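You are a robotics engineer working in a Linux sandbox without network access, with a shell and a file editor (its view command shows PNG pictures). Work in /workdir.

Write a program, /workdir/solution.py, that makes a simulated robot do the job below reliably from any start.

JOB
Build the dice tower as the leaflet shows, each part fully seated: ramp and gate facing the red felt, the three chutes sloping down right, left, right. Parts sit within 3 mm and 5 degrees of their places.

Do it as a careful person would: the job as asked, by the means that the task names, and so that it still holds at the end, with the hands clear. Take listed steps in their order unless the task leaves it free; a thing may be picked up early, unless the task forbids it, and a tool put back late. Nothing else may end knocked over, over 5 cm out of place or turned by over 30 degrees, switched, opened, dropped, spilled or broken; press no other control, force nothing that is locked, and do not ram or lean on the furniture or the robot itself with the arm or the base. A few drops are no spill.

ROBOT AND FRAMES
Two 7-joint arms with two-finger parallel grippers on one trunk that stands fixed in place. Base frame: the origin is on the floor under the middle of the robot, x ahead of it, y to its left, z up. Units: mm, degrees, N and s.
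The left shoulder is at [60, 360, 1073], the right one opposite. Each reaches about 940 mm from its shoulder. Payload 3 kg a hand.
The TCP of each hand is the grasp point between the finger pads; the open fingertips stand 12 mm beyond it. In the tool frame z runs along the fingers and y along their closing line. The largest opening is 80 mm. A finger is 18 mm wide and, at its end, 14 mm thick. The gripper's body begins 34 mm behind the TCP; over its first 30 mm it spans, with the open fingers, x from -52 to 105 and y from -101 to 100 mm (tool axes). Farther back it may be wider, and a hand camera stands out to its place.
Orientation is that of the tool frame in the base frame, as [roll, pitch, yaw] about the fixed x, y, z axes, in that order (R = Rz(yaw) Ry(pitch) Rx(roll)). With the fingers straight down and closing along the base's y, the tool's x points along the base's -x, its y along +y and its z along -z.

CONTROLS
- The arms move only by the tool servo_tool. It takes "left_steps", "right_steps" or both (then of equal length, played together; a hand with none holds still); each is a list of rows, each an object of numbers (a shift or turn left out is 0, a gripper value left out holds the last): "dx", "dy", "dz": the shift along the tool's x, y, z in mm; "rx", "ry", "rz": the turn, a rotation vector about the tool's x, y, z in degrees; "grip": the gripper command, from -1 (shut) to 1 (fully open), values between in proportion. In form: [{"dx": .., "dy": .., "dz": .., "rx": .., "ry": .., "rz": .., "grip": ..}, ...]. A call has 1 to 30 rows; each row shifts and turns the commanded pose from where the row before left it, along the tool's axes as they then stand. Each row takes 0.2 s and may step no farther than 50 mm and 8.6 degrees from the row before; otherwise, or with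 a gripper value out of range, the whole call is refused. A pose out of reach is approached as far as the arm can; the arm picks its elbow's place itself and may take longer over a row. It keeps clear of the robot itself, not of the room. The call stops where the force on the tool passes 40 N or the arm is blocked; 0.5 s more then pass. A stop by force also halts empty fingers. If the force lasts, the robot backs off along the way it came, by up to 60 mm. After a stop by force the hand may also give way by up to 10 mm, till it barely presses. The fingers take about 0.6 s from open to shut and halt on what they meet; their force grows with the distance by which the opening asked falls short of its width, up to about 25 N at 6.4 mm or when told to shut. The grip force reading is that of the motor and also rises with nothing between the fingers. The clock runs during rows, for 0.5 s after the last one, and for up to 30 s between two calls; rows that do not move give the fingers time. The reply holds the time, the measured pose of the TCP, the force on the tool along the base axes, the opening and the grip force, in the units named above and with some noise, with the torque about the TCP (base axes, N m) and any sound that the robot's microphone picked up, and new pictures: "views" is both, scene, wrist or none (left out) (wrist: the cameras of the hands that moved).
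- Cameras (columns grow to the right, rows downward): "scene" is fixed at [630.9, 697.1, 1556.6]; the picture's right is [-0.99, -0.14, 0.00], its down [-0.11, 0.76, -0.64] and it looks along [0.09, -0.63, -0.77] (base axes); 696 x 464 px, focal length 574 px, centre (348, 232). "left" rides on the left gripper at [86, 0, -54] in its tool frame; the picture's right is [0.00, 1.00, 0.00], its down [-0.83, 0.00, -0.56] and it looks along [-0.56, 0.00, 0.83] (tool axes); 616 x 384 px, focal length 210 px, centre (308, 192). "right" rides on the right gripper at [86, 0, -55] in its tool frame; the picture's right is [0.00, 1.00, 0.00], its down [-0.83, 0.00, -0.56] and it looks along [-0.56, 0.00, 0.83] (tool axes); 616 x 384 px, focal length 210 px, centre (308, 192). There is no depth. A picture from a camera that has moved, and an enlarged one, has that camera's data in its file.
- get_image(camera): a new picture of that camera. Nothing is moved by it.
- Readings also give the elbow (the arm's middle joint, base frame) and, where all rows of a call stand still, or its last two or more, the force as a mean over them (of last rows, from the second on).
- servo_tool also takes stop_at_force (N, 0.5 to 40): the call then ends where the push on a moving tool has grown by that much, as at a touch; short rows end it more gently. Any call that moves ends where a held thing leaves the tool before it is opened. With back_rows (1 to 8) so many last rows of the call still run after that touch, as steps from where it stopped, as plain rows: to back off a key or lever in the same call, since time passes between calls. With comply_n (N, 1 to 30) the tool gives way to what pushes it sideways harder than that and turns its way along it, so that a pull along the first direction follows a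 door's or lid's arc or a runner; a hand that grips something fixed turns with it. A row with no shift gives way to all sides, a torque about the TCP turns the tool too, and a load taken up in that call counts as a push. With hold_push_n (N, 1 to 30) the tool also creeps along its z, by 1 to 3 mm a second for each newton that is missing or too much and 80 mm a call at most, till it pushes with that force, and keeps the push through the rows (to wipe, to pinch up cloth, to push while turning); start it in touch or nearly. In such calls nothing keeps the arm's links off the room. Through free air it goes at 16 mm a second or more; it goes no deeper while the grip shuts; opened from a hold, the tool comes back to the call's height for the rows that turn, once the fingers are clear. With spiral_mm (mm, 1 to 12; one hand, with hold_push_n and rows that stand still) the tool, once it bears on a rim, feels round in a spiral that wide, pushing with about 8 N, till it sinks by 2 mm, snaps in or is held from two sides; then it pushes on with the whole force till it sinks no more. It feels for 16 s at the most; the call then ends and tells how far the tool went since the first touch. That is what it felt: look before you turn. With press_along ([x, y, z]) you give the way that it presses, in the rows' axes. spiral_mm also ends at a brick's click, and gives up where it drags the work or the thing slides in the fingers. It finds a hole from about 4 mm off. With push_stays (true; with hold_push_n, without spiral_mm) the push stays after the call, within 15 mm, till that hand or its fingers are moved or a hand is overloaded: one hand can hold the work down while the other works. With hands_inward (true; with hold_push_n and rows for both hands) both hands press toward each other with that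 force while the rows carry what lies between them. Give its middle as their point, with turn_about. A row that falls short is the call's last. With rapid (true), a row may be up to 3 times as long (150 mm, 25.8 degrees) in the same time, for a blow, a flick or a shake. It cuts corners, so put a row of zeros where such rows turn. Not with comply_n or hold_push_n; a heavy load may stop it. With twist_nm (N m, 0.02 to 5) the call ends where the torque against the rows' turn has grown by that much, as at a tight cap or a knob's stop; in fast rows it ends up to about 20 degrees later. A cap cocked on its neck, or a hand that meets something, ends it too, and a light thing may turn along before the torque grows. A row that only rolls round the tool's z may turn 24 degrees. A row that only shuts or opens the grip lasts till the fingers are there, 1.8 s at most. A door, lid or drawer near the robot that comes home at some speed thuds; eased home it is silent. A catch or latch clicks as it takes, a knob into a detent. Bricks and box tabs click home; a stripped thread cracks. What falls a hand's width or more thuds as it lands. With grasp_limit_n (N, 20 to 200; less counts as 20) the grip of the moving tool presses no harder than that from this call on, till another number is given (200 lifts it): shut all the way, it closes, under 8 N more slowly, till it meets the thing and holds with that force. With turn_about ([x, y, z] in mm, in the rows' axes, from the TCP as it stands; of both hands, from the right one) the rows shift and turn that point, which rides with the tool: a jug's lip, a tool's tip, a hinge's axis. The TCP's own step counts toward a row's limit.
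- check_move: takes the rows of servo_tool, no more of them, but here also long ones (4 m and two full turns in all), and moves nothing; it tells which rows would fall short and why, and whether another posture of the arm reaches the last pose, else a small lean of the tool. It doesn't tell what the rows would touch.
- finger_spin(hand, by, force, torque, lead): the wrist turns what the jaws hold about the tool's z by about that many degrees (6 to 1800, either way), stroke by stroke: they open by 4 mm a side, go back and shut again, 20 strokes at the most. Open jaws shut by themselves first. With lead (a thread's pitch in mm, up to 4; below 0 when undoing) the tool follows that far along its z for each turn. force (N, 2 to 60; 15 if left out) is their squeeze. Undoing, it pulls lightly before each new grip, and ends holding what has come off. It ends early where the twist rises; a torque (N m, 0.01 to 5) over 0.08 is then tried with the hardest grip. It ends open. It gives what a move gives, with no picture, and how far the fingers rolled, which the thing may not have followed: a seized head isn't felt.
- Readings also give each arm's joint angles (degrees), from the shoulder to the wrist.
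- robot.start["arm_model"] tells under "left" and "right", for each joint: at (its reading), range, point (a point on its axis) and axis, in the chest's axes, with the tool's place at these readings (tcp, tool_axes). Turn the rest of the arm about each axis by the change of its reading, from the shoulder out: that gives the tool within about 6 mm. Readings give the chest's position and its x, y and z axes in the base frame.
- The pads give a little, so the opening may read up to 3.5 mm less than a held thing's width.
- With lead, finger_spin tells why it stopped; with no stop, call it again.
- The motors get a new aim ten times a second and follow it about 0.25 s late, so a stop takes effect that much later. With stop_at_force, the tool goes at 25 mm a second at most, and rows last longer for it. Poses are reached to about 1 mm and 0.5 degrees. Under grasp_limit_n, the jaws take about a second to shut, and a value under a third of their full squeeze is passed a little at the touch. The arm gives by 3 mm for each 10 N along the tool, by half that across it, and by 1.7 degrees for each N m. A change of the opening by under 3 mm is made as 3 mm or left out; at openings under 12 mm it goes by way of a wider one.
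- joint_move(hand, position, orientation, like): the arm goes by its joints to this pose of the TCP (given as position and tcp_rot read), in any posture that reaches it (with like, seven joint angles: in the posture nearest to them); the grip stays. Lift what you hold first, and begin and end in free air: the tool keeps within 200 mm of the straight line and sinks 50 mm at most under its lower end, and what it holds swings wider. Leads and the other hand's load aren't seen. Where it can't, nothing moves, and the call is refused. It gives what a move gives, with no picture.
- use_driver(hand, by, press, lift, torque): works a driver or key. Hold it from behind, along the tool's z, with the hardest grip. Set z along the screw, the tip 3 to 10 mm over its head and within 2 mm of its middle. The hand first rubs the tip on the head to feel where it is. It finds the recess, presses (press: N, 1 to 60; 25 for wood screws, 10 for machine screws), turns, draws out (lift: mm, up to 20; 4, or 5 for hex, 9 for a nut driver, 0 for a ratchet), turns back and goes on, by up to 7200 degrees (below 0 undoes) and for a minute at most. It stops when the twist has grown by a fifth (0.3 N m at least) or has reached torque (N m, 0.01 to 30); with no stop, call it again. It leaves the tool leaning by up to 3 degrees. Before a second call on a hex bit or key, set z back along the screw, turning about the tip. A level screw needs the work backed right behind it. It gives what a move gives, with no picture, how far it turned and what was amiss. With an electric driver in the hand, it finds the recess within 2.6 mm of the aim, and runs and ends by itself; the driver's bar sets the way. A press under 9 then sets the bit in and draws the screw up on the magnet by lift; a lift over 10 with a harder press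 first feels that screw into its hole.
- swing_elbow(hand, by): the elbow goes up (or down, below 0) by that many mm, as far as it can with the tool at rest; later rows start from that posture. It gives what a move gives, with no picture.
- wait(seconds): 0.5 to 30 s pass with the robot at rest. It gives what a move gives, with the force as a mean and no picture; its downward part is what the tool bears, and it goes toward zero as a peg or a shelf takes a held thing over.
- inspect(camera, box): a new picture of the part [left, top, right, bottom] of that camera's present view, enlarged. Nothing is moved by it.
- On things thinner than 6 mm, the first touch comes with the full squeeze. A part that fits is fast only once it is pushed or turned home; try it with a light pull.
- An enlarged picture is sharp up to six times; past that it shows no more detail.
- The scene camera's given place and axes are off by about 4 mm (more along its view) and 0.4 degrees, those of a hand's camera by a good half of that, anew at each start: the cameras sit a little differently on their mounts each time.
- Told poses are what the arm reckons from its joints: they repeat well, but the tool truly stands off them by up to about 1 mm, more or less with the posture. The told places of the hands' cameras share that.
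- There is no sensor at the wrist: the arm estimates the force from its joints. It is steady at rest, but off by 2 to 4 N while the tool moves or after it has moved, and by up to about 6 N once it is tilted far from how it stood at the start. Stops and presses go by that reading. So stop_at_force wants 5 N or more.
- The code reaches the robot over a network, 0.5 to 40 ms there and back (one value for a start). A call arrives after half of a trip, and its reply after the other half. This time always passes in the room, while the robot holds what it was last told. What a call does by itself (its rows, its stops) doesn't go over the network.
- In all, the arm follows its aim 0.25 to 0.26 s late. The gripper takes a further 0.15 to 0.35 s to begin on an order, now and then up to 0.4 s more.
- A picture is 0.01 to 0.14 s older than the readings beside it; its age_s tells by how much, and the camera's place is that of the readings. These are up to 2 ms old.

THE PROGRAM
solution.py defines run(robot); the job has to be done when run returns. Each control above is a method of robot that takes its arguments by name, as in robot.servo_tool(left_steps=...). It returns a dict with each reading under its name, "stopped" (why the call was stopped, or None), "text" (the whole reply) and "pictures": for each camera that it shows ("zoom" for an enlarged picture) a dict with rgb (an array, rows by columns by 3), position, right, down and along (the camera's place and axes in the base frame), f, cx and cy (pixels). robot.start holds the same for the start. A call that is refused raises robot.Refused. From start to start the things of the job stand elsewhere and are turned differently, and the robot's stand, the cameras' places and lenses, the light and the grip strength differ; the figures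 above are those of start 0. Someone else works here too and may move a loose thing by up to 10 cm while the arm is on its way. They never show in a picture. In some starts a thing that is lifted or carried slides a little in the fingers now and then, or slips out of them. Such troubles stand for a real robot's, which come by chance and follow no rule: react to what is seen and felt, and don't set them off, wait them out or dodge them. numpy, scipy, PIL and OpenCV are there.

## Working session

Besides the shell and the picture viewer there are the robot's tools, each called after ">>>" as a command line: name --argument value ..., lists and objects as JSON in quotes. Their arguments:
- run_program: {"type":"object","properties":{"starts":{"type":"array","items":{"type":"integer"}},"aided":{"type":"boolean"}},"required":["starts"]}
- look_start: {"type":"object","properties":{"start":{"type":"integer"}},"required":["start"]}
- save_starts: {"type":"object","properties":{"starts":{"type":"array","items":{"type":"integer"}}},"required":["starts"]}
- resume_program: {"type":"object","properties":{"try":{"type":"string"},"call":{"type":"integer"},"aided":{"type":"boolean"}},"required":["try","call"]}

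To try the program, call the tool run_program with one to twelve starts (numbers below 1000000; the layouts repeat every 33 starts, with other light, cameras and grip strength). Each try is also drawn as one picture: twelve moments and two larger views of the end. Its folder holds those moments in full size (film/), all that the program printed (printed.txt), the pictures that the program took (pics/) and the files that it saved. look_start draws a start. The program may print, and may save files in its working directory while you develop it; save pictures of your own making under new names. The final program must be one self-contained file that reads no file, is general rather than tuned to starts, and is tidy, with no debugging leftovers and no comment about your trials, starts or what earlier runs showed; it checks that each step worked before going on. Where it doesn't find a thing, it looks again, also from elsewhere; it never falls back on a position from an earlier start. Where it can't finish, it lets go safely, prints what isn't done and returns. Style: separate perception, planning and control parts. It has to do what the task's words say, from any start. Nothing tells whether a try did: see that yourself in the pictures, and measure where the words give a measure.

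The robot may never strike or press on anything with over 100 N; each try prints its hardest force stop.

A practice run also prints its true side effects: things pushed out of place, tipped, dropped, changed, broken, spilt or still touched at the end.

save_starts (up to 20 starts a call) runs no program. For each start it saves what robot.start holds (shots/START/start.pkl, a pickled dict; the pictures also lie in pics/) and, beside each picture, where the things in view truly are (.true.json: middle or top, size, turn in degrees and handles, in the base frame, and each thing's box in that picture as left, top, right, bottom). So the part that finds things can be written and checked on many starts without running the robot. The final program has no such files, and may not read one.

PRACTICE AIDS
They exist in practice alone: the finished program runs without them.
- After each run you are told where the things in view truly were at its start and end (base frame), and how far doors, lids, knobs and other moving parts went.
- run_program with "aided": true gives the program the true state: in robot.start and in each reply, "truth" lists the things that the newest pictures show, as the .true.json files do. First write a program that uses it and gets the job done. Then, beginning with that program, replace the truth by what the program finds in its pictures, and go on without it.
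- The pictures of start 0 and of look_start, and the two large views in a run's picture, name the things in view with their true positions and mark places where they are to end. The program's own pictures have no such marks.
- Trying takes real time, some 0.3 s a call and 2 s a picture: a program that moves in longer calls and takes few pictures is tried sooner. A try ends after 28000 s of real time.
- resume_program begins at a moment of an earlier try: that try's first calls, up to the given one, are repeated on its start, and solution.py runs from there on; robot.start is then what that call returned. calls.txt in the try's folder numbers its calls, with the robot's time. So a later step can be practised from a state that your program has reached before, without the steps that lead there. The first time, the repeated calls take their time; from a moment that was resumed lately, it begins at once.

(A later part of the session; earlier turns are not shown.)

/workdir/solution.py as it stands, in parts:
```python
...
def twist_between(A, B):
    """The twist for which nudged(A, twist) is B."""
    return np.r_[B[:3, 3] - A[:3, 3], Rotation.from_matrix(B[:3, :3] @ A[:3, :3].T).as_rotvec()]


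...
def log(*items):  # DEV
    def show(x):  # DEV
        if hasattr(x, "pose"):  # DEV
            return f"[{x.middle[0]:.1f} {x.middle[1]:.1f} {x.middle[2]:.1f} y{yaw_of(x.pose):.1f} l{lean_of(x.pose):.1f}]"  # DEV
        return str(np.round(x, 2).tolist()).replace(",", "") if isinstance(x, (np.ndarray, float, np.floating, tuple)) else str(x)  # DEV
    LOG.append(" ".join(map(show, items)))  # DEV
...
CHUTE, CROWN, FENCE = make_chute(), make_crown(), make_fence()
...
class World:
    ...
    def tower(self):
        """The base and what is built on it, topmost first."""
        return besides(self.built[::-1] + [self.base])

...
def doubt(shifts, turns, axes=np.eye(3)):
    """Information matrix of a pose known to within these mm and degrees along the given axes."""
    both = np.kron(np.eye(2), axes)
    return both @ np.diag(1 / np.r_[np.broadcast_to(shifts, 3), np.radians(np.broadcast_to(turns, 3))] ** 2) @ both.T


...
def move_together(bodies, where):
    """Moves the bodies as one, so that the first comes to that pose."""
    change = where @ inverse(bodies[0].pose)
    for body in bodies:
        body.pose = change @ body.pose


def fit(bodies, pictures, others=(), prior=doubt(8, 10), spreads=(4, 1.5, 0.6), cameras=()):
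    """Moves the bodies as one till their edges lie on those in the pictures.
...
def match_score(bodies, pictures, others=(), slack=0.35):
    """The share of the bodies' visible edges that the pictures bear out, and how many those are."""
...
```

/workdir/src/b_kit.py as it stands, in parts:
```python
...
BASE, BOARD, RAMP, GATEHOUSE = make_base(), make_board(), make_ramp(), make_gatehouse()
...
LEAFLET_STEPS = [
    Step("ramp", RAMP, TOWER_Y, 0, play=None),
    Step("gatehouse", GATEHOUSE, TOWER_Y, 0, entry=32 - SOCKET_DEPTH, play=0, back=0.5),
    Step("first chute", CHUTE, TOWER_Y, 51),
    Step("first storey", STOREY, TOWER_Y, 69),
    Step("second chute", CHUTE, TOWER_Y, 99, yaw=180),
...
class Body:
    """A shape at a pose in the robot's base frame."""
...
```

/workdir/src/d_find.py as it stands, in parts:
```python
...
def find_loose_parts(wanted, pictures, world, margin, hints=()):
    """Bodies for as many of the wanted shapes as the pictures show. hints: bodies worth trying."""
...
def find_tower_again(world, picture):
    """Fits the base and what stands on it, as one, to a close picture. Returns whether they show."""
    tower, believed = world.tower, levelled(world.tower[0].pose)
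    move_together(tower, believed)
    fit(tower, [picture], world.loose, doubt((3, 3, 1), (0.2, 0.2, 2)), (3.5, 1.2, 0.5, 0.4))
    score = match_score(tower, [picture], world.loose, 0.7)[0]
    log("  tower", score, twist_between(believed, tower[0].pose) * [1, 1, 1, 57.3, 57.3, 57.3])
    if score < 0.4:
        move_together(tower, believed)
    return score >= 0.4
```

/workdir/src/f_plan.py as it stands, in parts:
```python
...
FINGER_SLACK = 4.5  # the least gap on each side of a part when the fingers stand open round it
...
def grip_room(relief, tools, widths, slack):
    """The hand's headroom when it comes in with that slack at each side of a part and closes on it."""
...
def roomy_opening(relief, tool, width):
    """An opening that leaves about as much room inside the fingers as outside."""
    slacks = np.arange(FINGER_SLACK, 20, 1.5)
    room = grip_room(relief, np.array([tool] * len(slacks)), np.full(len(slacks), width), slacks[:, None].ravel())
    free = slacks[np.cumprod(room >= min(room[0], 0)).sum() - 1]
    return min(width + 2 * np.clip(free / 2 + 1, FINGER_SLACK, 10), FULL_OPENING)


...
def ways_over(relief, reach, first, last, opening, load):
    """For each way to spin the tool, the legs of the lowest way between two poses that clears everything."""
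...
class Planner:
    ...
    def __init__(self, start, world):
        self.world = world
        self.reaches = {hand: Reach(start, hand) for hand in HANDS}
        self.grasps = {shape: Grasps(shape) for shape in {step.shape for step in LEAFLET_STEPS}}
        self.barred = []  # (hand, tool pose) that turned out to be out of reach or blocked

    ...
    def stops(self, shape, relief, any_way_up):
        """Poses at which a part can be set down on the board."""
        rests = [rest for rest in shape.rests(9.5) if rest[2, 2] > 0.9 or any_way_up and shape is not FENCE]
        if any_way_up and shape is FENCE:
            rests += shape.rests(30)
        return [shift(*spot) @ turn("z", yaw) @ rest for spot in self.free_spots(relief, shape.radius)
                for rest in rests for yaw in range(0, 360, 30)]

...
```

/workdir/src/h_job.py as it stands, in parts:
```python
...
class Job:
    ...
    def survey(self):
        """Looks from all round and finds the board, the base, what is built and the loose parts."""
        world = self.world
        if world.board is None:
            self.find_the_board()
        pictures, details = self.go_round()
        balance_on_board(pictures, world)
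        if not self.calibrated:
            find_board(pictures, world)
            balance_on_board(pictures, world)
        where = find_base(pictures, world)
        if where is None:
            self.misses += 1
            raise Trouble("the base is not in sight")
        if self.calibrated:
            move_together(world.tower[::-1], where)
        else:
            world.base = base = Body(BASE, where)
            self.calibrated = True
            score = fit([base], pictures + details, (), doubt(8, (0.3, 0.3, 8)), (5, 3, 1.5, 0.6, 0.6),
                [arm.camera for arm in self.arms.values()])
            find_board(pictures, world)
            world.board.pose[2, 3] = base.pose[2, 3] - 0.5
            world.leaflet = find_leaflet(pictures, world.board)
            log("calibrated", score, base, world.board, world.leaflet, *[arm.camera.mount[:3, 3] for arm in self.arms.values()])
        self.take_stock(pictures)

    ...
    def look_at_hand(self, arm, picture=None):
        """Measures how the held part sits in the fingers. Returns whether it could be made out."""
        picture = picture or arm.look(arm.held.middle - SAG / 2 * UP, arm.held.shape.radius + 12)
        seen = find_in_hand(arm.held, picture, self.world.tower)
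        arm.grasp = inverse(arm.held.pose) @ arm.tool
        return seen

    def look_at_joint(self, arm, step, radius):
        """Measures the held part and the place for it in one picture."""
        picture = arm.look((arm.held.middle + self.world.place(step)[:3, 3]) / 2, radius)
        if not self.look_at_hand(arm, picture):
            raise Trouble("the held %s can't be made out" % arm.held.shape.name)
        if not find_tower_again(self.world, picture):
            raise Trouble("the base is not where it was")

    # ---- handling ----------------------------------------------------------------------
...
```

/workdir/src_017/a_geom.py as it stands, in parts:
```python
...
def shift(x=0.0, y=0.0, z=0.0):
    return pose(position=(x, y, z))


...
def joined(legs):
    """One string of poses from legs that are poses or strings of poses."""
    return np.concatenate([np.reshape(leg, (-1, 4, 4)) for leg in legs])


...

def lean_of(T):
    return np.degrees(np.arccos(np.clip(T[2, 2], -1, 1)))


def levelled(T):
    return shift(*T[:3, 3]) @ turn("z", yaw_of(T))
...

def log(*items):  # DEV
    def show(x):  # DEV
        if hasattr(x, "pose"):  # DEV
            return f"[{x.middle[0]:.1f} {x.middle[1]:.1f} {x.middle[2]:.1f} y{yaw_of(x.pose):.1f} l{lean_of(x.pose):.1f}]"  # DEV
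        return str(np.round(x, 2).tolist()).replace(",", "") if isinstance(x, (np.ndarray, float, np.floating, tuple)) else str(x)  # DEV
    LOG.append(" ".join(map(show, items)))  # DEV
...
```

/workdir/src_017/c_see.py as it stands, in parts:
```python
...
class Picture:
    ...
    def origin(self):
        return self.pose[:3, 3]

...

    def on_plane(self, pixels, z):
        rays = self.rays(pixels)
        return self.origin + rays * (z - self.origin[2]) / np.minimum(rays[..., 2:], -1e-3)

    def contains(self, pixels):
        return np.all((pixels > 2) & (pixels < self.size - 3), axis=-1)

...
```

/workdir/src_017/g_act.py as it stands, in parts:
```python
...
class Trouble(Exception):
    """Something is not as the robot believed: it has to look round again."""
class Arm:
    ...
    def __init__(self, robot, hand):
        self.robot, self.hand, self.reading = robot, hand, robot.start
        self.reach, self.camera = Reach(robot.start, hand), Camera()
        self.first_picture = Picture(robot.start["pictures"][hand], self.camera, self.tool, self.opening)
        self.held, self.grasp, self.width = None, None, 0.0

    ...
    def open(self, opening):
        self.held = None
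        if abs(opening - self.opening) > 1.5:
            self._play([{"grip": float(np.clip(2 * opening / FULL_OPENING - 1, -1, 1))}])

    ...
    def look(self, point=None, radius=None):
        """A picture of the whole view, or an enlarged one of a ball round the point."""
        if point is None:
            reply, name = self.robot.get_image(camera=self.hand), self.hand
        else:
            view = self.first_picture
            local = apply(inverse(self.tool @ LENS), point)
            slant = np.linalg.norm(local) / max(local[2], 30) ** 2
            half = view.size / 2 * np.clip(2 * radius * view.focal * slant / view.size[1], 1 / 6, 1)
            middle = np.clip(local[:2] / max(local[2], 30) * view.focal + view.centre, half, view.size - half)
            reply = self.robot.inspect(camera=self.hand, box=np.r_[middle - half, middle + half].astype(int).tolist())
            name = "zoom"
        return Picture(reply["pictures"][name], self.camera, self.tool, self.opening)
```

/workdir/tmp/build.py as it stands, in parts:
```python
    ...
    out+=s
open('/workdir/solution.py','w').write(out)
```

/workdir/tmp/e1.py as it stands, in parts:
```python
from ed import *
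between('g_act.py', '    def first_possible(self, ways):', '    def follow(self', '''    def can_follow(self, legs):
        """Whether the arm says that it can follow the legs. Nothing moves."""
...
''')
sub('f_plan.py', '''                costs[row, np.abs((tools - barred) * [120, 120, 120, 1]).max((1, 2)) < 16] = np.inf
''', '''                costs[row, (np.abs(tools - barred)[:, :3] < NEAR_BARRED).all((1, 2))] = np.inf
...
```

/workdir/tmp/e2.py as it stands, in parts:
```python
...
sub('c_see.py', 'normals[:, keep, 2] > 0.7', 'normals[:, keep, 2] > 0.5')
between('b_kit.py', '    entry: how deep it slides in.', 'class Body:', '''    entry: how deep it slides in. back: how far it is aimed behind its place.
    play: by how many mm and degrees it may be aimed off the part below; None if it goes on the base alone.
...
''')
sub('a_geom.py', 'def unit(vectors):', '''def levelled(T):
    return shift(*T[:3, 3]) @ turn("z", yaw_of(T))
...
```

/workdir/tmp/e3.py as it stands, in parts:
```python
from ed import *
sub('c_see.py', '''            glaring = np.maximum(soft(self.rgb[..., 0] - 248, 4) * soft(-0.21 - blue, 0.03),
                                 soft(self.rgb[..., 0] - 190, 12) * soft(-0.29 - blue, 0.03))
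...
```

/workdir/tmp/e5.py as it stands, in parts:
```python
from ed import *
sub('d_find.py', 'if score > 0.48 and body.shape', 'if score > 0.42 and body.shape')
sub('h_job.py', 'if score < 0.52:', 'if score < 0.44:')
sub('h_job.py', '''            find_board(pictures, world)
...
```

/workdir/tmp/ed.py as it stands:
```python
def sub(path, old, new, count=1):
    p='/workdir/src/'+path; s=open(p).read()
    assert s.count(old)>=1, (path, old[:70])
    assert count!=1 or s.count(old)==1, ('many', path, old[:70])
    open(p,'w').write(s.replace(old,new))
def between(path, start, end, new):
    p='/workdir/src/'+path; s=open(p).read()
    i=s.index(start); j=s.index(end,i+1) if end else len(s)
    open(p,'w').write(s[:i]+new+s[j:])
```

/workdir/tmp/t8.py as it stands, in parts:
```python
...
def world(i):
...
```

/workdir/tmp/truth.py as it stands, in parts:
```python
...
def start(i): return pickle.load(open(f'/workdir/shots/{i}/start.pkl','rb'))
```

```bash
cd /workdir/tmp; python - <<'E'
from ed import *
sub('d_find.py','''    score = match_score(tower, [picture], world.loose, 0.7)[0]
    log("  tower", score, twist_between(believed, tower[0].pose) * [1, 1, 1, 57.3, 57.3, 57.3])
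    if score < 0.4:
        move_together(tower, believed)
    return score >= 0.4
''','''    shows = match_score(tower, [picture], world.loose, 0.7)[0] > 0.36
    log("  tower", match_score(tower, [picture], world.loose, 0.7)[0], twist_between(believed, tower[0].pose) * [1, 1, 1, 57.3, 57.3, 57.3])
    if not shows:
        move_together(tower, believed)
    return shows
''')
sub('h_job.py','''        if not self.look_at_hand(arm, picture):
            raise Trouble("the held %s can't be made out" % arm.held.shape.name)
        if not find_tower_again(self.world, picture):
            raise Trouble("the base is not where it was")
''','''        if not (self.look_at_hand(arm, picture) and find_tower_again(self.world, picture)):
            self.planner.barred.append((arm.hand, arm.tool))
            raise Trouble("the %s or the place for it doesn't show as expected" % step.label)
''')
sub('h_job.py','''            score = fit([base], pictures + details, (), doubt(8, (0.3, 0.3, 8)), (5, 3, 1.5, 0.6, 0.6),
                [arm.camera for arm in self.arms.values()])''','''            cameras = [arm.camera for arm in self.arms.values()]
            fit([base], pictures + details, (), doubt(8, (0.3, 0.3, 8)), (5, 3, 1.5, 0.6, 0.6), cameras)''')
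sub('h_job.py','log("calibrated", score, base','log("calibrated", base')
sub('f_plan.py','''        """Poses at which a part can be set down on the board."""
        rests = [rest for rest in shape.rests(9.5) if rest[2, 2] > 0.9 or any_way_up and shape is not FENCE]
        if any_way_up and shape is FENCE:
            rests += shape.rests(30)
''','''        """Poses at which a part can be set down on the board: upright or, if allowed, on a side that is steady."""
        rests = [rest for rest in shape.rests() if rest[2, 2] > 0.9]
        if any_way_up:
            rests += [rest for rest in shape.rests(30 if shape is FENCE else 9.5) if rest[2, 2] <= 0.9]
''')
sub('f_plan.py','turned out to be out of reach or blocked','turned out to be out of reach, blocked or blind')
sub('g_act.py','self.first_picture = Picture','self.view = Picture')
sub('g_act.py','view = self.first_picture\n','view = self.view\n')
E
cat > clean.py <<'E'
import re
out=''
for f in 'a_geom b_kit c_see d_find e_arm f_plan g_act h_job'.split():
    s=open(f'/workdir/src/{f}.py').read()
    out+=s.split('#--\n',1)[1] if '#--\n' in s else s
lines=[l for l in out.split('\n') if not l.endswith('# DEV') and not re.match(r'\s*log\(',l)]
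out=re.sub(r'\n{4,}','\n\n\n','\n'.join(lines))
open('/workdir/solution.py','w').write(open('/workdir/src/head.txt').read()+out)
E
cat > ../src/head.txt <<'E'
"""Builds the dice tower of the leaflet: ramp, gatehouse, three chutes with storeys between, crown and fence.

Perception fits models of the kit to the pictures of the hands' cameras. Planning chooses an arm, a grasp
and, if need be, a stop on the way for each part. Control carries that out, checks each step by sight
and by feel, and looks round afresh whenever something is not as believed.
"""
E
python clean.py; cd ..; python -c "import solution"; python -m pyflakes solution.py 2>&1 | head; wc -l solution.py; grep -n -i -E "log\b|DEV|debug|CANDS|pickle|open\(\"" solution.py; awk 'length>120{print FILENAME": "FNR": "length}' solution.py
python - <<'E'
import ast,re
src=open('/workdir/solution.py').read(); t=ast.parse(src)
names=set()
for n in ast.walk(t):
    if isinstance(n,(ast.FunctionDef,ast.ClassDef)): names.add(n.name)
    if isinstance(n,ast.Name) and isinstance(n.ctx,ast.Store): names.add(n.id)
    if isinstance(n,ast.Attribute) and isinstance(n.ctx,ast.Store): names.add(n.attr)
    if isinstance(n,ast.arg): names.add(n.arg)
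print([x for x in names if len(re.findall(r'\b'+x+r'\b',src))<2])
for f in ast.walk(t):
    if isinstance(f,ast.FunctionDef):
        st={n.id for n in ast.walk(f) if isinstance(n,ast.Name) and isinstance(n.ctx,ast.Store)}|{a.arg for a in f.args.args}
        ld={n.id for n in ast.walk(f) if isinstance(n,ast.Name) and isinstance(n.ctx,ast.Load)}
        if st-ld-{'_','self'}: print(f.name,st-ld-{'_','self'})
E
```

```text
python3.13: No module named pyflakes
1939 solution.py
482:MAT_CHROMA = np.array([-0.38, -0.16])  # log(red / green) and log(blue / green) in neutral light
561:        logs = np.log(cv2.GaussianBlur(self.rgb, (0, 0), 0.8) + 12)
solution.py: 189: 121
solution.py: 906: 121
solution.py: 1388: 124
solution.py: 1567: 125
solution.py: 1610: 121
solution.py: 1666: 127
solution.py: 1805: 135
solution.py: 1865: 121
['on_plane', 'run', 'lean_of']
```

```bash
cd /workdir; for n in 189 906 1388 1567 1610 1666 1805 1865; do sed -n "${n}p" solution.py; done
```

```text
        """The ways in which it can lie on a level top and bear a tilt of so many degrees, its middle over the origin."""
        tower = [Body(BASE, where)] + [Body(step.shape, where @ step.place) for step in LEAFLET_STEPS[:len(world.built)]]
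        costs[:, index] += np.where(room < 0, np.inf, 2 * np.exp(-np.abs(room)) + 1.5 * cramped + (lean[index] / 22) ** 1.5)
        self.reading = self.robot.joint_move(hand=self.hand, position=tool[:3, 3].tolist(), orientation=orientation.tolist(),
ATTEMPTS = [(0, 0), (0, 0), (0, 0.6), (0, -0.6), (0.6, 0), (-0.6, 0), (0.6, 0.6), (-0.6, -0.6), (-0.6, 0.6), (0.6, -0.6)]
            ways = [way + [joined(legs), tool] for legs in ways_over(relief, arm.reach, here, above, transfer.width, carrying)]
        world.loose = find_loose_parts([step.shape for step in steps], pictures, world, 120 + 40 * self.misses, hints) if steps else []
        tool = shift(z=np.clip(-grip_room(relief, tool[None], np.array([transfer.width]), FINGER_SLACK)[0], 0, 5)) @ tool
```

```bash
cd /workdir/tmp; python - <<'E'
from ed import *
sub('b_kit.py','"""The ways in which it can lie on a level top and bear a tilt of so many degrees, its middle over the origin."""','"""Its poses on a level top, middle over the origin, that bear a tilt of so many degrees."""')
sub('d_find.py','''        tower = [Body(BASE, where)] + [Body(step.shape, where @ step.place) for step in LEAFLET_STEPS[:len(world.built)]]
''','''        built = [Body(step.shape, where @ step.place) for step in LEAFLET_STEPS[:len(world.built)]]
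        tower = [Body(BASE, where)] + built
''')
sub('f_plan.py','''        costs[:, index] += np.where(room < 0, np.inf, 2 * np.exp(-np.abs(room)) + 1.5 * cramped + (lean[index] / 22) ** 1.5)
''','''        tightness = np.where(room < 0, np.inf, 2 * np.exp(-np.abs(room)))
        costs[:, index] += tightness + 1.5 * cramped + (lean[index] / 22) ** 1.5
''')
sub('g_act.py','''        self.reading = self.robot.joint_move(hand=self.hand, position=tool[:3, 3].tolist(), orientation=orientation.tolist(),
                                             like=self.robot.start[self.hand + "_joint angles"])''','''        self.reading = self.robot.joint_move(hand=self.hand, position=tool[:3, 3].tolist(),
                                             orientation=orientation.tolist(),
                                             like=self.robot.start[self.hand + "_joint angles"])''')
sub('h_job.py','(-0.6, 0), (0.6, 0.6), (-0.6, -0.6), (-0.6, 0.6), (0.6, -0.6)]','(-0.6, 0),\n            (0.6, 0.6), (-0.6, -0.6), (-0.6, 0.6), (0.6, -0.6)]')
sub('h_job.py','''            ways = [way + [joined(legs), tool] for legs in ways_over(relief, arm.reach, here, above, transfer.width, carrying)]
''','''            ways = [way + [joined(legs), tool]
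                    for legs in ways_over(relief, arm.reach, here, above, transfer.width, carrying)]
''')
sub('h_job.py','''        world.loose = find_loose_parts([step.shape for step in steps], pictures, world, 120 + 40 * self.misses, hints) if steps else []
''','''        wanted = [step.shape for step in steps]
        world.loose = find_loose_parts(wanted, pictures, world, 120 + 40 * self.misses, hints) if wanted else []
''')
sub('h_job.py','''        tool = shift(z=np.clip(-grip_room(relief, tool[None], np.array([transfer.width]), FINGER_SLACK)[0], 0, 5)) @ tool
''','''        room = grip_room(relief, tool[None], np.array([transfer.width]), FINGER_SLACK)[0]
        tool = shift(z=np.clip(-room, 0, 5)) @ tool
''')
between('c_see.py','    def on_plane','    def contains','')
sub('a_geom.py','''def lean_of(T):
    return np.degrees(np.arccos(np.clip(T[2, 2], -1, 1)))


''','')
sub('a_geom.py','def log(*items):  # DEV','def lean_of(T):  # DEV\n    return np.degrees(np.arccos(np.clip(T[2, 2], -1, 1)))  # DEV\ndef log(*items):  # DEV')
sub('f_plan.py','slacks[:, None].ravel()','slacks')
E
python clean.py; cd ..; python -c "import solution"; awk 'length>120{print FILENAME": "FNR": "length}' solution.py; sed -n 1,20p solution.py; sed -n '84,100p' solution.py; sed -n '/^class Job/,$p' solution.py | sed -n '1,45p'; cp solution.py tmp/clean_019.py
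```

```text
"""Builds the dice tower of the leaflet: ramp, gatehouse, three chutes with storeys between, crown and fence.

Perception fits models of the kit to the pictures of the hands' cameras. Planning chooses an arm, a grasp
and, if need be, a stop on the way for each part. Control carries that out, checks each step by sight
and by feel, and looks round afresh whenever something is not as believed.
"""
import itertools

import cv2
import numpy as np
from scipy import ndimage
from scipy.linalg import block_diag
from scipy.spatial import ConvexHull
from scipy.spatial.transform import Rotation, Slerp

# ======================================================================================
# Geometry: poses are 4 x 4 matrices in mm, angles are in degrees
# ======================================================================================

UP = np.array([0.0, 0.0, 1.0])
def unit(vectors):
    return vectors / np.maximum(np.linalg.norm(vectors, axis=-1, keepdims=True), 1e-9)


def wrap(degrees):
    return (degrees + 180) % 360 - 180


# ======================================================================================
# The kit: every thing is a union of convex blocks. Its origin is the middle of its
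# underside; seen from the felt, x points right and y away.
# ======================================================================================

def box(x, y, z):
    return np.array(list(itertools.product(x, y, z)), float)


class Job:
    def __init__(self, robot):
        self.robot = robot
        self.arms = {hand: Arm(robot, hand) for hand in HANDS}
        self.world = World(None)
        self.planner = Planner(robot.start, self.world)
        self.busy = None
        self.calibrated, self.misses, self.plans = False, 0, 0

    # ---- the whole job -----------------------------------------------------------------

    def build(self):
        """Builds the tower; returns whether a last look round has found it complete."""
        for _ in range(MOST_SURVEYS):
            try:
                self.survey()
                if len(self.world.built) == len(LEAFLET_STEPS):
                    return True
                while len(self.world.built) < len(LEAFLET_STEPS) and self.plans < MOST_PLANS:
                    self.next_move()
            except (Trouble, self.robot.Refused) as trouble:
                print("Looking again:", trouble)
                self.let_go()
            if self.misses >= MOST_MISSES or self.plans >= MOST_PLANS:
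                break
        return False

    def next_move(self):
        self.plans += 1
        choice = self.planner.next_transfer()
        if choice is None:
            self.misses += 1
            self.planner.barred.clear()
            raise Trouble("no " + LEAFLET_STEPS[len(self.world.built)].label + " in sight and in reach")
        body, transfer = choice
        arm = self.use(transfer.hand)
        arm.raise_elbow()
        if self.in_reach(arm, body, transfer) and self.pick(arm, body, transfer):
            if transfer.final:
                self.seat(arm, LEAFLET_STEPS[len(self.world.built)], transfer.target)
            else:
                self.set_down(arm, transfer.target)
            self.world.adopt_seated()
            self.misses = 0
```

>>> run_program --starts '[68,88,98,66,67,89,91,97,87,90]'

```text
start 68: the program ran to its end; ended at 578 s after 364 calls; force stops 0; side effects: none; picture: runs/019_start68/film.png
truly, at the start (base frame, mm): dice tower base middle [729.0, 79.0, 760.0], turned -85.0 degrees; dice ramp middle [586.0, 144.0, 765.0], turned -168.0 degrees; gatehouse middle [781.0, -230.0, 773.0], turned 42.0 degrees; dice chute middle [665.0, 181.0, 761.0], turned 18.0 degrees; tower storey middle [819.0, 198.0, 767.0], turned -78.0 degrees; dice chute middle [826.0, -126.0, 761.0], turned -153.0 degrees; tower storey middle [762.0, 288.0, 767.0], turned -90.0 degrees; dice chute middle [608.0, -92.0, 761.0], turned 166.0 degrees; tower crown middle [735.0, -43.0, 762.0], turned 87.0 degrees; dice fence middle [839.0, 303.0, 763.0], turned -96.0 degrees; dice tower work board middle [732.0, 79.0, 744.0], turned -85.0 degrees
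truly, at the end (base frame, mm): dice tower base middle [730.0, 79.0, 760.0], turned -84.0 degrees; dice ramp middle [777.0, 83.0, 770.0], turned -84.0 degrees; gatehouse middle [777.0, 83.0, 782.0], turned -85.0 degrees; dice chute middle [776.0, 83.0, 817.0], turned -85.0 degrees; tower storey middle [776.0, 83.0, 889.0], turned 5.0 degrees; dice chute middle [776.0, 83.0, 913.0], turned -85.0 degrees; tower storey middle [777.0, 83.0, 841.0], turned -175.0 degrees; dice chute middle [777.0, 83.0, 865.0], turned 95.0 degrees; tower crown middle [776.0, 83.0, 932.0], turned 5.0 degrees; dice fence middle [657.0, 72.0, 768.0], turned 96.0 degrees
Looking again: a part slipped out of the fingers

start 88: the program ran to its end; ended at 516 s after 337 calls; force stops 0; side effects: none; picture: runs/019_start88/film.png
truly, at the start (base frame, mm): dice tower base middle [712.0, 80.0, 760.0], turned -90.0 degrees; dice ramp middle [597.0, 199.0, 765.0], turned 9.0 degrees; gatehouse middle [760.0, -215.0, 774.0], turned -24.0 degrees; dice chute middle [684.0, 208.0, 761.0], turned -179.0 degrees; tower storey middle [842.0, 286.0, 767.0], turned -10.0 degrees; dice chute middle [715.0, -130.0, 761.0], turned -86.0 degrees; tower storey middle [719.0, 316.0, 767.0], turned 115.0 degrees; dice chute middle [567.0, -11.0, 761.0], turned -34.0 degrees; tower crown middle [690.0, -19.0, 762.0], turned 22.0 degrees; dice fence middle [641.0, 340.0, 763.0], turned -26.0 degrees; dice tower work board middle [715.0, 80.0, 744.0], turned -90.0 degrees
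truly, at the end (base frame, mm): dice tower base middle [714.0, 81.0, 760.0], turned -90.0 degrees; dice ramp middle [761.0, 81.0, 770.0], turned -90.0 degrees; gatehouse middle [761.0, 80.0, 782.0], turned -90.0 degrees; dice chute middle [762.0, 80.0, 817.0], turned -90.0 degrees; tower storey middle [762.0, 80.0, 889.0], turned -91.0 degrees; dice chute middle [762.0, 80.0, 913.0], turned -91.0 degrees; tower storey middle [762.0, 80.0, 841.0], turned 180.0 degrees; dice chute middle [762.0, 80.0, 865.0], turned 90.0 degrees; tower crown middle [762.0, 80.0, 932.0], turned -1.0 degrees; dice fence middle [641.0, 81.0, 768.0], turned -90.0 degrees
Looking again: the chute has been moved

start 98: the program ran to its end; ended at 433 s after 269 calls; force stops 0; side effects: none; picture: runs/019_start98/film.png
truly, at the start (base frame, mm): dice tower base middle [731.0, 72.0, 760.0], turned -88.0 degrees; dice ramp middle [663.0, 156.0, 765.0], turned 135.0 degrees; gatehouse middle [776.0, -233.0, 773.0], turned 65.0 degrees; dice chute middle [761.0, 182.0, 761.0], turned -93.0 degrees; tower storey middle [859.0, 185.0, 767.0], turned -81.0 degrees; dice chute middle [772.0, -138.0, 761.0], turned -84.0 degrees; tower storey middle [719.0, 336.0, 767.0], turned 25.0 degrees; dice chute middle [678.0, -25.0, 761.0], turned 43.0 degrees; tower crown middle [769.0, -43.0, 762.0], turned -83.0 degrees; dice fence middle [644.0, 303.0, 763.0], turned -38.0 degrees; dice tower work board middle [765.0, 72.0, 744.0], turned -88.0 degrees
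truly, at the end (base frame, mm): dice tower base middle [732.0, 72.0, 760.0], turned -88.0 degrees; dice ramp middle [779.0, 74.0, 770.0], turned -87.0 degrees; gatehouse middle [779.0, 74.0, 782.0], turned -87.0 degrees; dice chute middle [779.0, 74.0, 817.0], turned -87.0 degrees; tower storey middle [779.0, 74.0, 841.0], turned -177.0 degrees; dice chute middle [779.0, 74.0, 913.0], turned -88.0 degrees; tower storey middle [779.0, 74.0, 889.0], turned -88.0 degrees; dice chute middle [779.0, 74.0, 865.0], turned 93.0 degrees; tower crown middle [779.0, 74.0, 932.0], turned -178.0 degrees; dice fence middle [659.0, 69.0, 768.0], turned -88.0 degrees

start 66: the program ran to its end; ended at 687 s after 406 calls; force stops 0; side effects: none; picture: runs/019_start66/film.png
truly, at the start (base frame, mm): dice tower base middle [746.0, 129.0, 760.0], turned -91.0 degrees; dice ramp middle [678.0, 234.0, 765.0], turned -105.0 degrees; gatehouse middle [759.0, -72.0, 777.0], turned -2.0 degrees; dice chute middle [752.0, 239.0, 761.0], turned -96.0 degrees; tower storey middle [850.0, 236.0, 767.0], turned -84.0 degrees; dice chute middle [713.0, -173.0, 757.0], turned -11.0 degrees; tower storey middle [617.0, 143.0, 767.0], turned -83.0 degrees; dice chute middle [622.0, -63.0, 761.0], turned 48.0 degrees; tower crown middle [806.0, -155.0, 761.0], turned -113.0 degrees; dice fence middle [699.0, 385.0, 763.0], turned -11.0 degrees; dice tower work board middle [749.0, 129.0, 744.0], turned -91.0 degrees
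truly, at the end (base frame, mm): dice tower base middle [747.0, 129.0, 760.0], turned -92.0 degrees; dice ramp middle [795.0, 127.0, 770.0], turned -92.0 degrees; gatehouse middle [794.0, 128.0, 782.0], turned -91.0 degrees; dice chute middle [794.0, 128.0, 865.0], turned 89.0 degrees; tower storey middle [795.0, 127.0, 889.0], turned -92.0 degrees; dice chute middle [795.0, 127.0, 913.0], turned -92.0 degrees; tower storey middle [794.0, 128.0, 841.0], turned 89.0 degrees; dice chute middle [794.0, 128.0, 817.0], turned -91.0 degrees; tower crown middle [795.0, 127.0, 932.0], turned 179.0 degrees; dice fence middle [674.0, 131.0, 768.0], turned -91.0 degrees
Looking again: a part slipped out of the fingers
Looking again: the crown has been moved

start 67: the program ran to its end; ended at 626 s after 389 calls; force stops 0; side effects: none; picture: runs/019_start67/film.png
truly, at the start (base frame, mm): dice tower base middle [829.0, 159.0, 760.0], turned -92.0 degrees; dice ramp middle [711.0, 367.0, 765.0], turned 159.0 degrees; gatehouse middle [767.0, -45.0, 777.0], turned 106.0 degrees; dice chute middle [812.0, 265.0, 761.0], turned 94.0 degrees; tower storey middle [693.0, 153.0, 767.0], turned -43.0 degrees; dice chute middle [869.0, -58.0, 761.0], turned 121.0 degrees; tower storey middle [797.0, 452.0, 764.0], turned -21.0 degrees; dice chute middle [681.0, 46.0, 761.0], turned -55.0 degrees; tower crown middle [777.0, 63.0, 762.0], turned -9.0 degrees; dice fence middle [670.0, 245.0, 763.0], turned -176.0 degrees
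truly, at the end (base frame, mm): dice tower base middle [829.0, 159.0, 760.0], turned -92.0 degrees; dice ramp middle [877.0, 157.0, 770.0], turned -92.0 degrees; gatehouse middle [877.0, 157.0, 782.0], turned -92.0 degrees; dice chute middle [876.0, 157.0, 865.0], turned 88.0 degrees; tower storey middle [876.0, 157.0, 889.0], turned 178.0 degrees; dice chute middle [876.0, 157.0, 913.0], turned -92.0 degrees; tower storey middle [876.0, 157.0, 841.0], turned -92.0 degrees; dice chute middle [876.0, 157.0, 817.0], turned -92.0 degrees; tower crown middle [876.0, 157.0, 932.0], turned -2.0 degrees; dice fence middle [757.0, 162.0, 768.0], turned -92.0 degrees
Looking again: a part slipped out of the fingers
Looking again: a part slipped out of the fingers

start 89: the program ran to its end; ended at 627 s after 375 calls; force stops 0; side effects: none; picture: runs/019_start89/film.png
truly, at the start (base frame, mm): dice tower base middle [726.0, 66.0, 760.0], turned -89.0 degrees; dice ramp middle [614.0, 225.0, 765.0], turned 176.0 degrees; gatehouse middle [719.0, -105.0, 777.0], turned -98.0 degrees; dice chute middle [726.0, 176.0, 761.0], turned -94.0 degrees; tower storey middle [723.0, 253.0, 767.0], turned -173.0 degrees; dice chute middle [704.0, -204.0, 761.0], turned 3.0 degrees; tower storey middle [825.0, 306.0, 767.0], turned 39.0 degrees; dice chute middle [618.0, -78.0, 761.0], turned 27.0 degrees; tower crown middle [822.0, -160.0, 762.0], turned 101.0 degrees; dice fence middle [544.0, 100.0, 749.0], turned 55.0 degrees; dice tower work board middle [728.0, 66.0, 744.0], turned -89.0 degrees
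truly, at the end (base frame, mm): dice tower base middle [726.0, 66.0, 760.0], turned -89.0 degrees; dice ramp middle [774.0, 67.0, 770.0], turned -89.0 degrees; gatehouse middle [773.0, 67.0, 782.0], turned -89.0 degrees; dice chute middle [773.0, 67.0, 913.0], turned -89.0 degrees; tower storey middle [773.0, 67.0, 889.0], turned -89.0 degrees; dice chute middle [773.0, 67.0, 865.0], turned 91.0 degrees; tower storey middle [773.0, 67.0, 841.0], turned 1.0 degrees; dice chute middle [773.0, 67.0, 817.0], turned -89.0 degrees; tower crown middle [773.0, 68.0, 932.0], turned 91.0 degrees; dice fence middle [653.0, 65.0, 768.0], turned -88.0 degrees
Looking again: a part slipped out of the fingers
Looking again: the storey has been moved

start 91: the program ran to its end; ended at 593 s after 357 calls; force stops 0; side effects: none; picture: runs/019_start91/film.png
truly, at the start (base frame, mm): dice tower base middle [762.0, 80.0, 760.0], turned -90.0 degrees; dice ramp middle [594.0, 262.0, 763.0], turned 75.0 degrees; gatehouse middle [835.0, -182.0, 777.0], turned 70.0 degrees; dice chute middle [752.0, 201.0, 761.0], turned 80.0 degrees; tower storey middle [772.0, 290.0, 767.0], turned 6.0 degrees; dice chute middle [733.0, -120.0, 761.0], turned -177.0 degrees; tower storey middle [887.0, 318.0, 767.0], turned -36.0 degrees; dice chute middle [607.0, -56.0, 761.0], turned -24.0 degrees; tower crown middle [765.0, -35.0, 762.0], turned -85.0 degrees; dice fence middle [577.0, 66.0, 748.0], turned -126.0 degrees
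truly, at the end (base frame, mm): dice tower base middle [762.0, 80.0, 760.0], turned -90.0 degrees; dice ramp middle [810.0, 80.0, 770.0], turned -90.0 degrees; gatehouse middle [810.0, 80.0, 782.0], turned -90.0 degrees; dice chute middle [809.0, 80.0, 865.0], turned 90.0 degrees; tower storey middle [809.0, 80.0, 841.0], turned -90.0 degrees; dice chute middle [808.0, 80.0, 913.0], turned -90.0 degrees; tower storey middle [809.0, 80.0, 889.0], turned 0.0 degrees; dice chute middle [809.0, 80.0, 817.0], turned -90.0 degrees; tower crown middle [808.0, 80.0, 932.0], turned -90.0 degrees; dice fence middle [690.0, 80.0, 768.0], turned 90.0 degrees
Looking again: no fence in sight and in reach

start 97: the program ran to its end; ended at 804 s after 506 calls; force stops 0; side effects: tower gate on the floor; tower storey0 on the floor; tower chute1 on the floor; tower storey1 on the floor; tower chute2 on the floor; picture: runs/019_start97/film.png
truly, at the start (base frame, mm): dice tower base middle [609.0, 58.0, 760.0], turned 96.0 degrees; dice ramp middle [561.0, 163.0, 765.0], turned -21.0 degrees; gatehouse middle [827.0, -51.0, 777.0], turned -93.0 degrees; dice chute middle [721.0, 228.0, 761.0], turned -52.0 degrees; tower storey middle [816.0, 174.0, 767.0], turned -80.0 degrees; dice chute middle [789.0, -203.0, 761.0], turned -160.0 degrees; tower storey middle [842.0, 317.0, 767.0], turned -5.0 degrees; dice chute middle [628.0, -38.0, 761.0], turned 21.0 degrees; tower crown middle [729.0, -55.0, 762.0], turned -82.0 degrees; dice fence middle [739.0, 112.0, 763.0], turned 101.0 degrees
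truly, at the end (base frame, mm): dice tower base middle [535.0, 151.0, 756.0], turned 115.0 degrees; dice ramp middle [491.0, 131.0, 758.0], turned 115.0 degrees; gatehouse middle [326.0, 223.0, 28.0], turned 141.0 degrees; dice chute middle [192.0, 17.0, 75.0], turned 88.0 degrees; dice chute middle [295.0, 36.0, 12.0], turned -35.0 degrees; tower storey middle [215.0, -175.0, 18.0], turned 77.0 degrees; dice chute middle [289.0, 105.0, 12.0], turned -173.0 degrees; tower crown middle [168.0, 9.0, 75.0], turned -79.0 degrees; dice fence middle [597.0, 182.0, 777.0], turned 115.0 degrees
Looking again: the fence or the place for it doesn't show as expected
While setting down: the fence is not where it should be
Looking again: the base is not in sight
Looking again: the base is not in sight
Looking again: the base is not in sight
Looking again: the base is not in sight
Looking again: the base is not in sight
Not done: fence

start 87: the program ran to its end; ended at 405 s after 258 calls; force stops 0; side effects: none; picture: runs/019_start87/film.png
truly, at the start (base frame, mm): dice tower base middle [721.0, 79.0, 760.0], turned -85.0 degrees; dice ramp middle [542.0, 208.0, 763.0], turned -16.0 degrees; gatehouse middle [700.0, -137.0, 777.0], turned -43.0 degrees; dice chute middle [714.0, 189.0, 761.0], turned -90.0 degrees; tower storey middle [588.0, 20.0, 767.0], turned -168.0 degrees; dice chute middle [799.0, -137.0, 761.0], turned 146.0 degrees; tower storey middle [871.0, 299.0, 766.0], turned 73.0 degrees; dice chute middle [605.0, -120.0, 761.0], turned -175.0 degrees; tower crown middle [734.0, -35.0, 762.0], turned -80.0 degrees; dice fence middle [691.0, 278.0, 763.0], turned -123.0 degrees; dice tower work board middle [724.0, 79.0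, 744.0], turned -85.0 degrees
truly, at the end (base frame, mm): dice tower base middle [721.0, 80.0, 760.0], turned -85.0 degrees; dice ramp middle [768.0, 83.0, 770.0], turned -85.0 degrees; gatehouse middle [768.0, 84.0, 782.0], turned -85.0 degrees; dice chute middle [768.0, 83.0, 817.0], turned -85.0 degrees; tower storey middle [768.0, 84.0, 841.0], turned -85.0 degrees; dice chute middle [768.0, 83.0, 913.0], turned -85.0 degrees; tower storey middle [768.0, 83.0, 889.0], turned 5.0 degrees; dice chute middle [768.0, 84.0, 865.0], turned 95.0 degrees; tower crown middle [769.0, 83.0, 932.0], turned -175.0 degrees; dice fence middle [648.0, 73.0, 768.0], turned -85.0 degrees

start 90: the program ran to its end; ended at 1114 s after 711 calls; force stops 0; side effects: none; picture: runs/019_start90/film.png
truly, at the start (base frame, mm): dice tower base middle [739.0, 81.0, 760.0], turned -91.0 degrees; dice ramp middle [570.0, 166.0, 763.0], turned 49.0 degrees; gatehouse middle [839.0, -35.0, 777.0], turned -97.0 degrees; dice chute middle [719.0, 198.0, 761.0], turned -179.0 degrees; tower storey middle [642.0, 325.0, 767.0], turned 127.0 degrees; dice chute middle [739.0, -174.0, 761.0], turned -177.0 degrees; tower storey middle [848.0, 305.0, 767.0], turned 154.0 degrees; dice chute middle [607.0, -67.0, 761.0], turned -177.0 degrees; tower crown middle [729.0, -47.0, 762.0], turned -5.0 degrees; dice fence middle [735.0, 286.0, 763.0], turned 22.0 degrees; dice tower work board middle [742.0, 81.0, 744.0], turned -91.0 degrees
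truly, at the end (base frame, mm): dice tower base middle [738.0, 81.0, 760.0], turned -91.0 degrees; dice ramp middle [786.0, 80.0, 770.0], turned -91.0 degrees; gatehouse middle [786.0, 80.0, 782.0], turned -91.0 degrees; dice chute middle [786.0, 80.0, 817.0], turned -91.0 degrees; tower storey middle [786.0, 80.0, 889.0], turned -91.0 degrees; dice chute middle [786.0, 81.0, 913.0], turned -91.0 degrees; tower storey middle [786.0, 80.0, 841.0], turned 179.0 degrees; dice chute middle [786.0, 80.0, 865.0], turned 89.0 degrees; tower crown middle [786.0, 81.0, 932.0], turned -91.0 degrees; dice fence middle [666.0, 82.0, 768.0], turned 89.0 degrees
Looking again: the base is not in sight
Looking again: the chute has been moved
Looking again: the gatehouse has been moved
Looking again: the gatehouse has been moved
Looking again: the gatehouse has been moved
Looking again: the gatehouse has been moved
Looking again: the gatehouse has been moved
Looking again: the gatehouse has been moved
Looking again: the gatehouse has been moved
Looking again: the gatehouse has been moved
```

View /workdir/runs/019_start97/film.png

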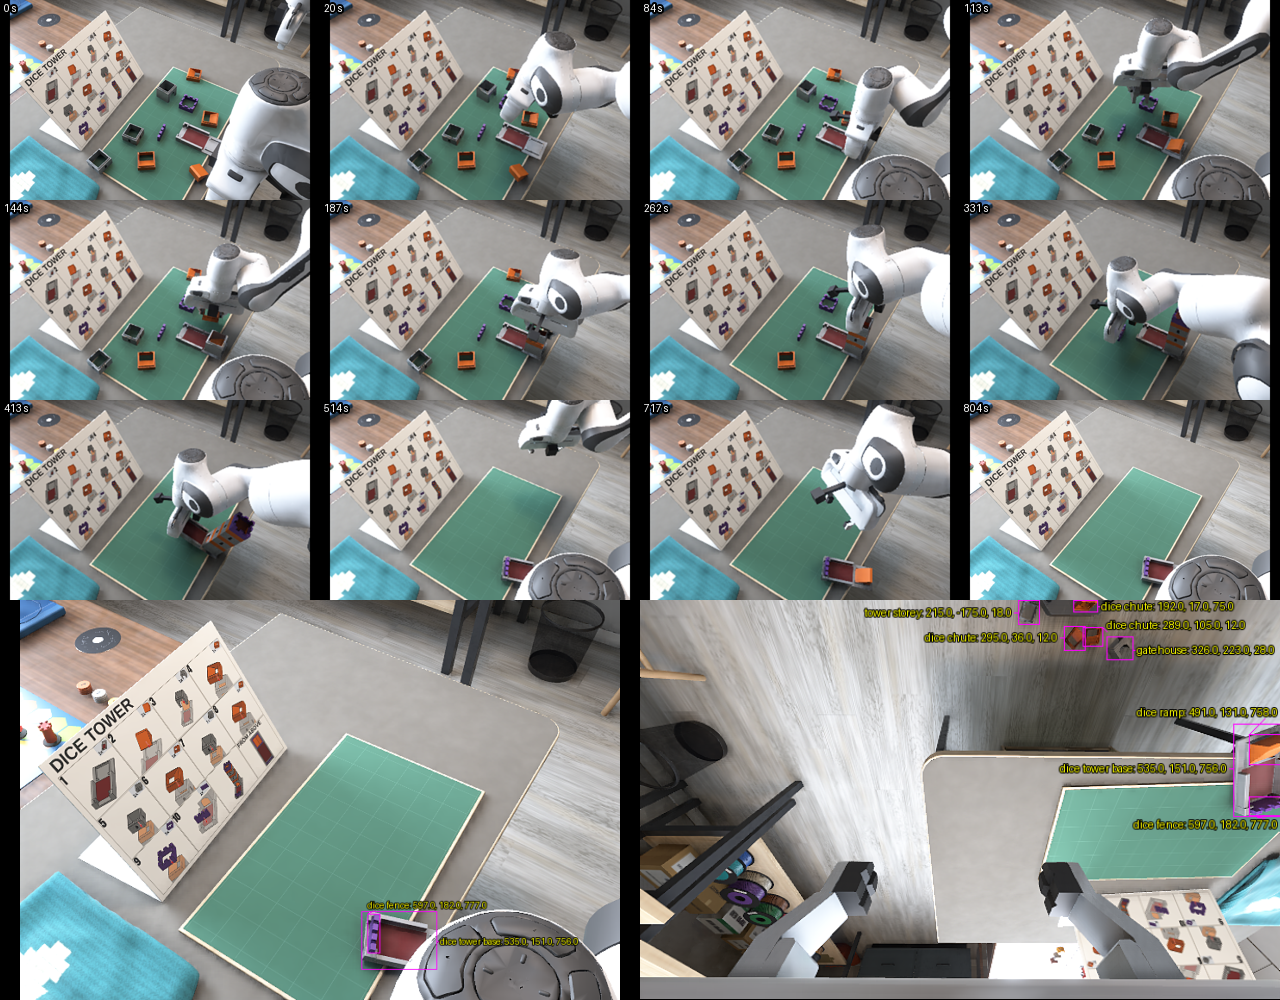

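```bash
cd /workdir/runs/019_start97; ls; ls pics | wc -l; ls pics | tail -130 | grep png | tr '\n' ' '; sed -n '255,330p' calls.txt | cut -c1-150
```

```text
calls.txt
film
film.png
pics
printed.txt
solution.py
286
283_zoom.png 290_zoom.png 292_zoom.png 299_zoom.png 303_zoom.png 310_zoom.png 318_left.png 321_left.png 324_left.png 330_left.png 339_right.png 342_right.png 346_right.png 351_right.png 354_right.png 357_right.png 360_right.png 364_right.png 367_right.png 375_left.png 378_left.png 381_left.png 387_left.png 390_left.png 393_left.png 396_left.png 404_left.png 407_left.png 410_left.png 415_left.png 419_left.png 422_left.png 425_left.png 432_right.png 435_right.png 438_right.png 441_right.png 444_right.png 448_right.png 453_right.png 456_right.png 459_right.png 462_right.png 465_right.png 468_right.png 478_left.png 481_left.png 484_left.png 488_left.png 491_left.png 494_left.png 497_left.png 505_left.png 508_left.png 511_left.png 516_left.png 520_left.png 523_left.png 526_left.png 533_right.png 536_right.png 539_right.png 542_right.png 545_right.png 548_right.png 255 398.5 s servo_tool
256 398.5 s inspect
257 401.4 s servo_tool
258 401.4 s inspect
259 405.7 s servo_tool
260 407.7 s servo_tool
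261 411.2 s servo_tool
262 411.2 s check_move
263 412.7 s servo_tool
264 412.7 s inspect
265 415.7 s servo_tool
266 415.8 s check_move
267 418.3 s servo_tool
268 418.3 s inspect
269 422.2 s servo_tool
270 423.8 s wait
271 425.1 s servo_tool
272 426.6 s wait
273 427.7 s servo_tool
274 429.6 s servo_tool
275 429.6 s inspect
276 429.7 s check_move
277 432.2 s servo_tool
278 433.0 s servo_tool
279 433.0 s check_move
280 438.5 s servo_tool
281 443.8 s servo_tool
282 443.9 s get_image
283 443.9 s check_move
284 448.2 s servo_tool
285 448.2 s get_image
286 448.2 s check_move
287 451.8 s servo_tool
288 451.8 s get_image
289 451.8 s check_move
290 456.8 s servo_tool
291 461.7 s servo_tool
292 466.6 s servo_tool
293 466.6 s get_image
294 466.6 s check_move
295 470.2 s servo_tool
296 471.7 s joint_move
297 471.7 s check_move
298 472.9 s servo_tool
299 474.0 s servo_tool
300 474.0 s check_move
301 477.3 s servo_tool
302 477.3 s get_image
303 477.4 s check_move
304 482.3 s servo_tool
305 482.3 s get_image
306 482.3 s check_move
307 486.1 s servo_tool
308 486.1 s get_image
309 489.5 s check_move
310 490.6 s servo_tool
311 490.7 s check_move
312 497.0 s servo_tool
313 497.0 s get_image
314 497.0 s check_move
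315 501.2 s servo_tool
316 501.2 s get_image
317 501.2 s check_move
318 505.3 s servo_tool
319 505.3 s get_image
320 505.4 s check_move
321 509.5 s servo_tool
322 509.5 s get_image
323 509.6 s check_move
324 513.7 s servo_tool
325 513.7 s get_image
326 513.7 s check_move
327 517.6 s servo_tool
328 517.7 s get_image
329 517.7 s check_move
330 520.4 s servo_tool
```

```bash
cd /workdir/runs/019_start97; ls pics | grep png | awk -F_ '$1>225 && $1<320' | tr '\n' ' '; sed -n '205,256p' calls.txt | awk '{printf "%s:%s:%s ", $1,$2,$4}'; python - <<'E'
import cv2,glob,numpy as np
fs=[f for f in sorted(glob.glob('pics/*.png')) if 240<int(f[5:8])<315][-12:]
ims=[]
for f in fs:
    im=cv2.resize(cv2.imread(f),(410,256)); cv2.putText(im,f[5:],(5,15),0,.5,(255,255,255),1); ims.append(im)
while len(ims)%3: ims.append(ims[0]*0)
cv2.imwrite('/workdir/tmp/m.png',np.vstack([np.hstack(ims[i:i+3]) for i in range(0,len(ims),3)]))
E
```

```text
228_zoom.png 232_zoom.png 234_zoom.png 238_zoom.png 247_left.png 248_zoom.png 252_zoom.png 255_zoom.png 257_zoom.png 264_zoom.png 266_zoom.png 273_zoom.png 275_zoom.png 281_zoom.png 283_zoom.png 290_zoom.png 292_zoom.png 299_zoom.png 303_zoom.png 310_zoom.png 318_left.png 205:317.3:servo_tool 206:318.4:servo_tool 207:320.7:servo_tool 208:320.8:inspect 209:321.5:check_move 210:325.4:servo_tool 211:325.5:check_move 212:325.5:check_move 213:325.6:check_move 214:331.1:servo_tool 215:331.8:servo_tool 216:331.8:get_image 217:331.9:inspect 218:334.5:servo_tool 219:336.1:servo_tool 220:338.2:servo_tool 221:338.2:inspect 222:338.3:check_move 223:340.6:servo_tool 224:340.6:inspect 225:343.6:servo_tool 226:343.6:inspect 227:347.9:servo_tool 228:349.8:servo_tool 229:353.4:servo_tool 230:353.4:check_move 231:354.9:servo_tool 232:354.9:inspect 233:358.1:servo_tool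 234:358.1:inspect 235:362.4:servo_tool 236:364.5:servo_tool 237:368.0:servo_tool 238:368.0:check_move 239:369.6:servo_tool 240:369.6:inspect 241:372.7:servo_tool 242:372.7:inspect 243:377.0:servo_tool 244:378.9:servo_tool 245:382.4:servo_tool 246:382.5:check_move 247:384.0:servo_tool 248:384.0:inspect 249:386.9:servo_tool 250:387.0:inspect 251:391.5:servo_tool 252:393.4:servo_tool 253:396.9:servo_tool 254:396.9:check_move 255:398.5:servo_tool 256:398.5:inspect 
```

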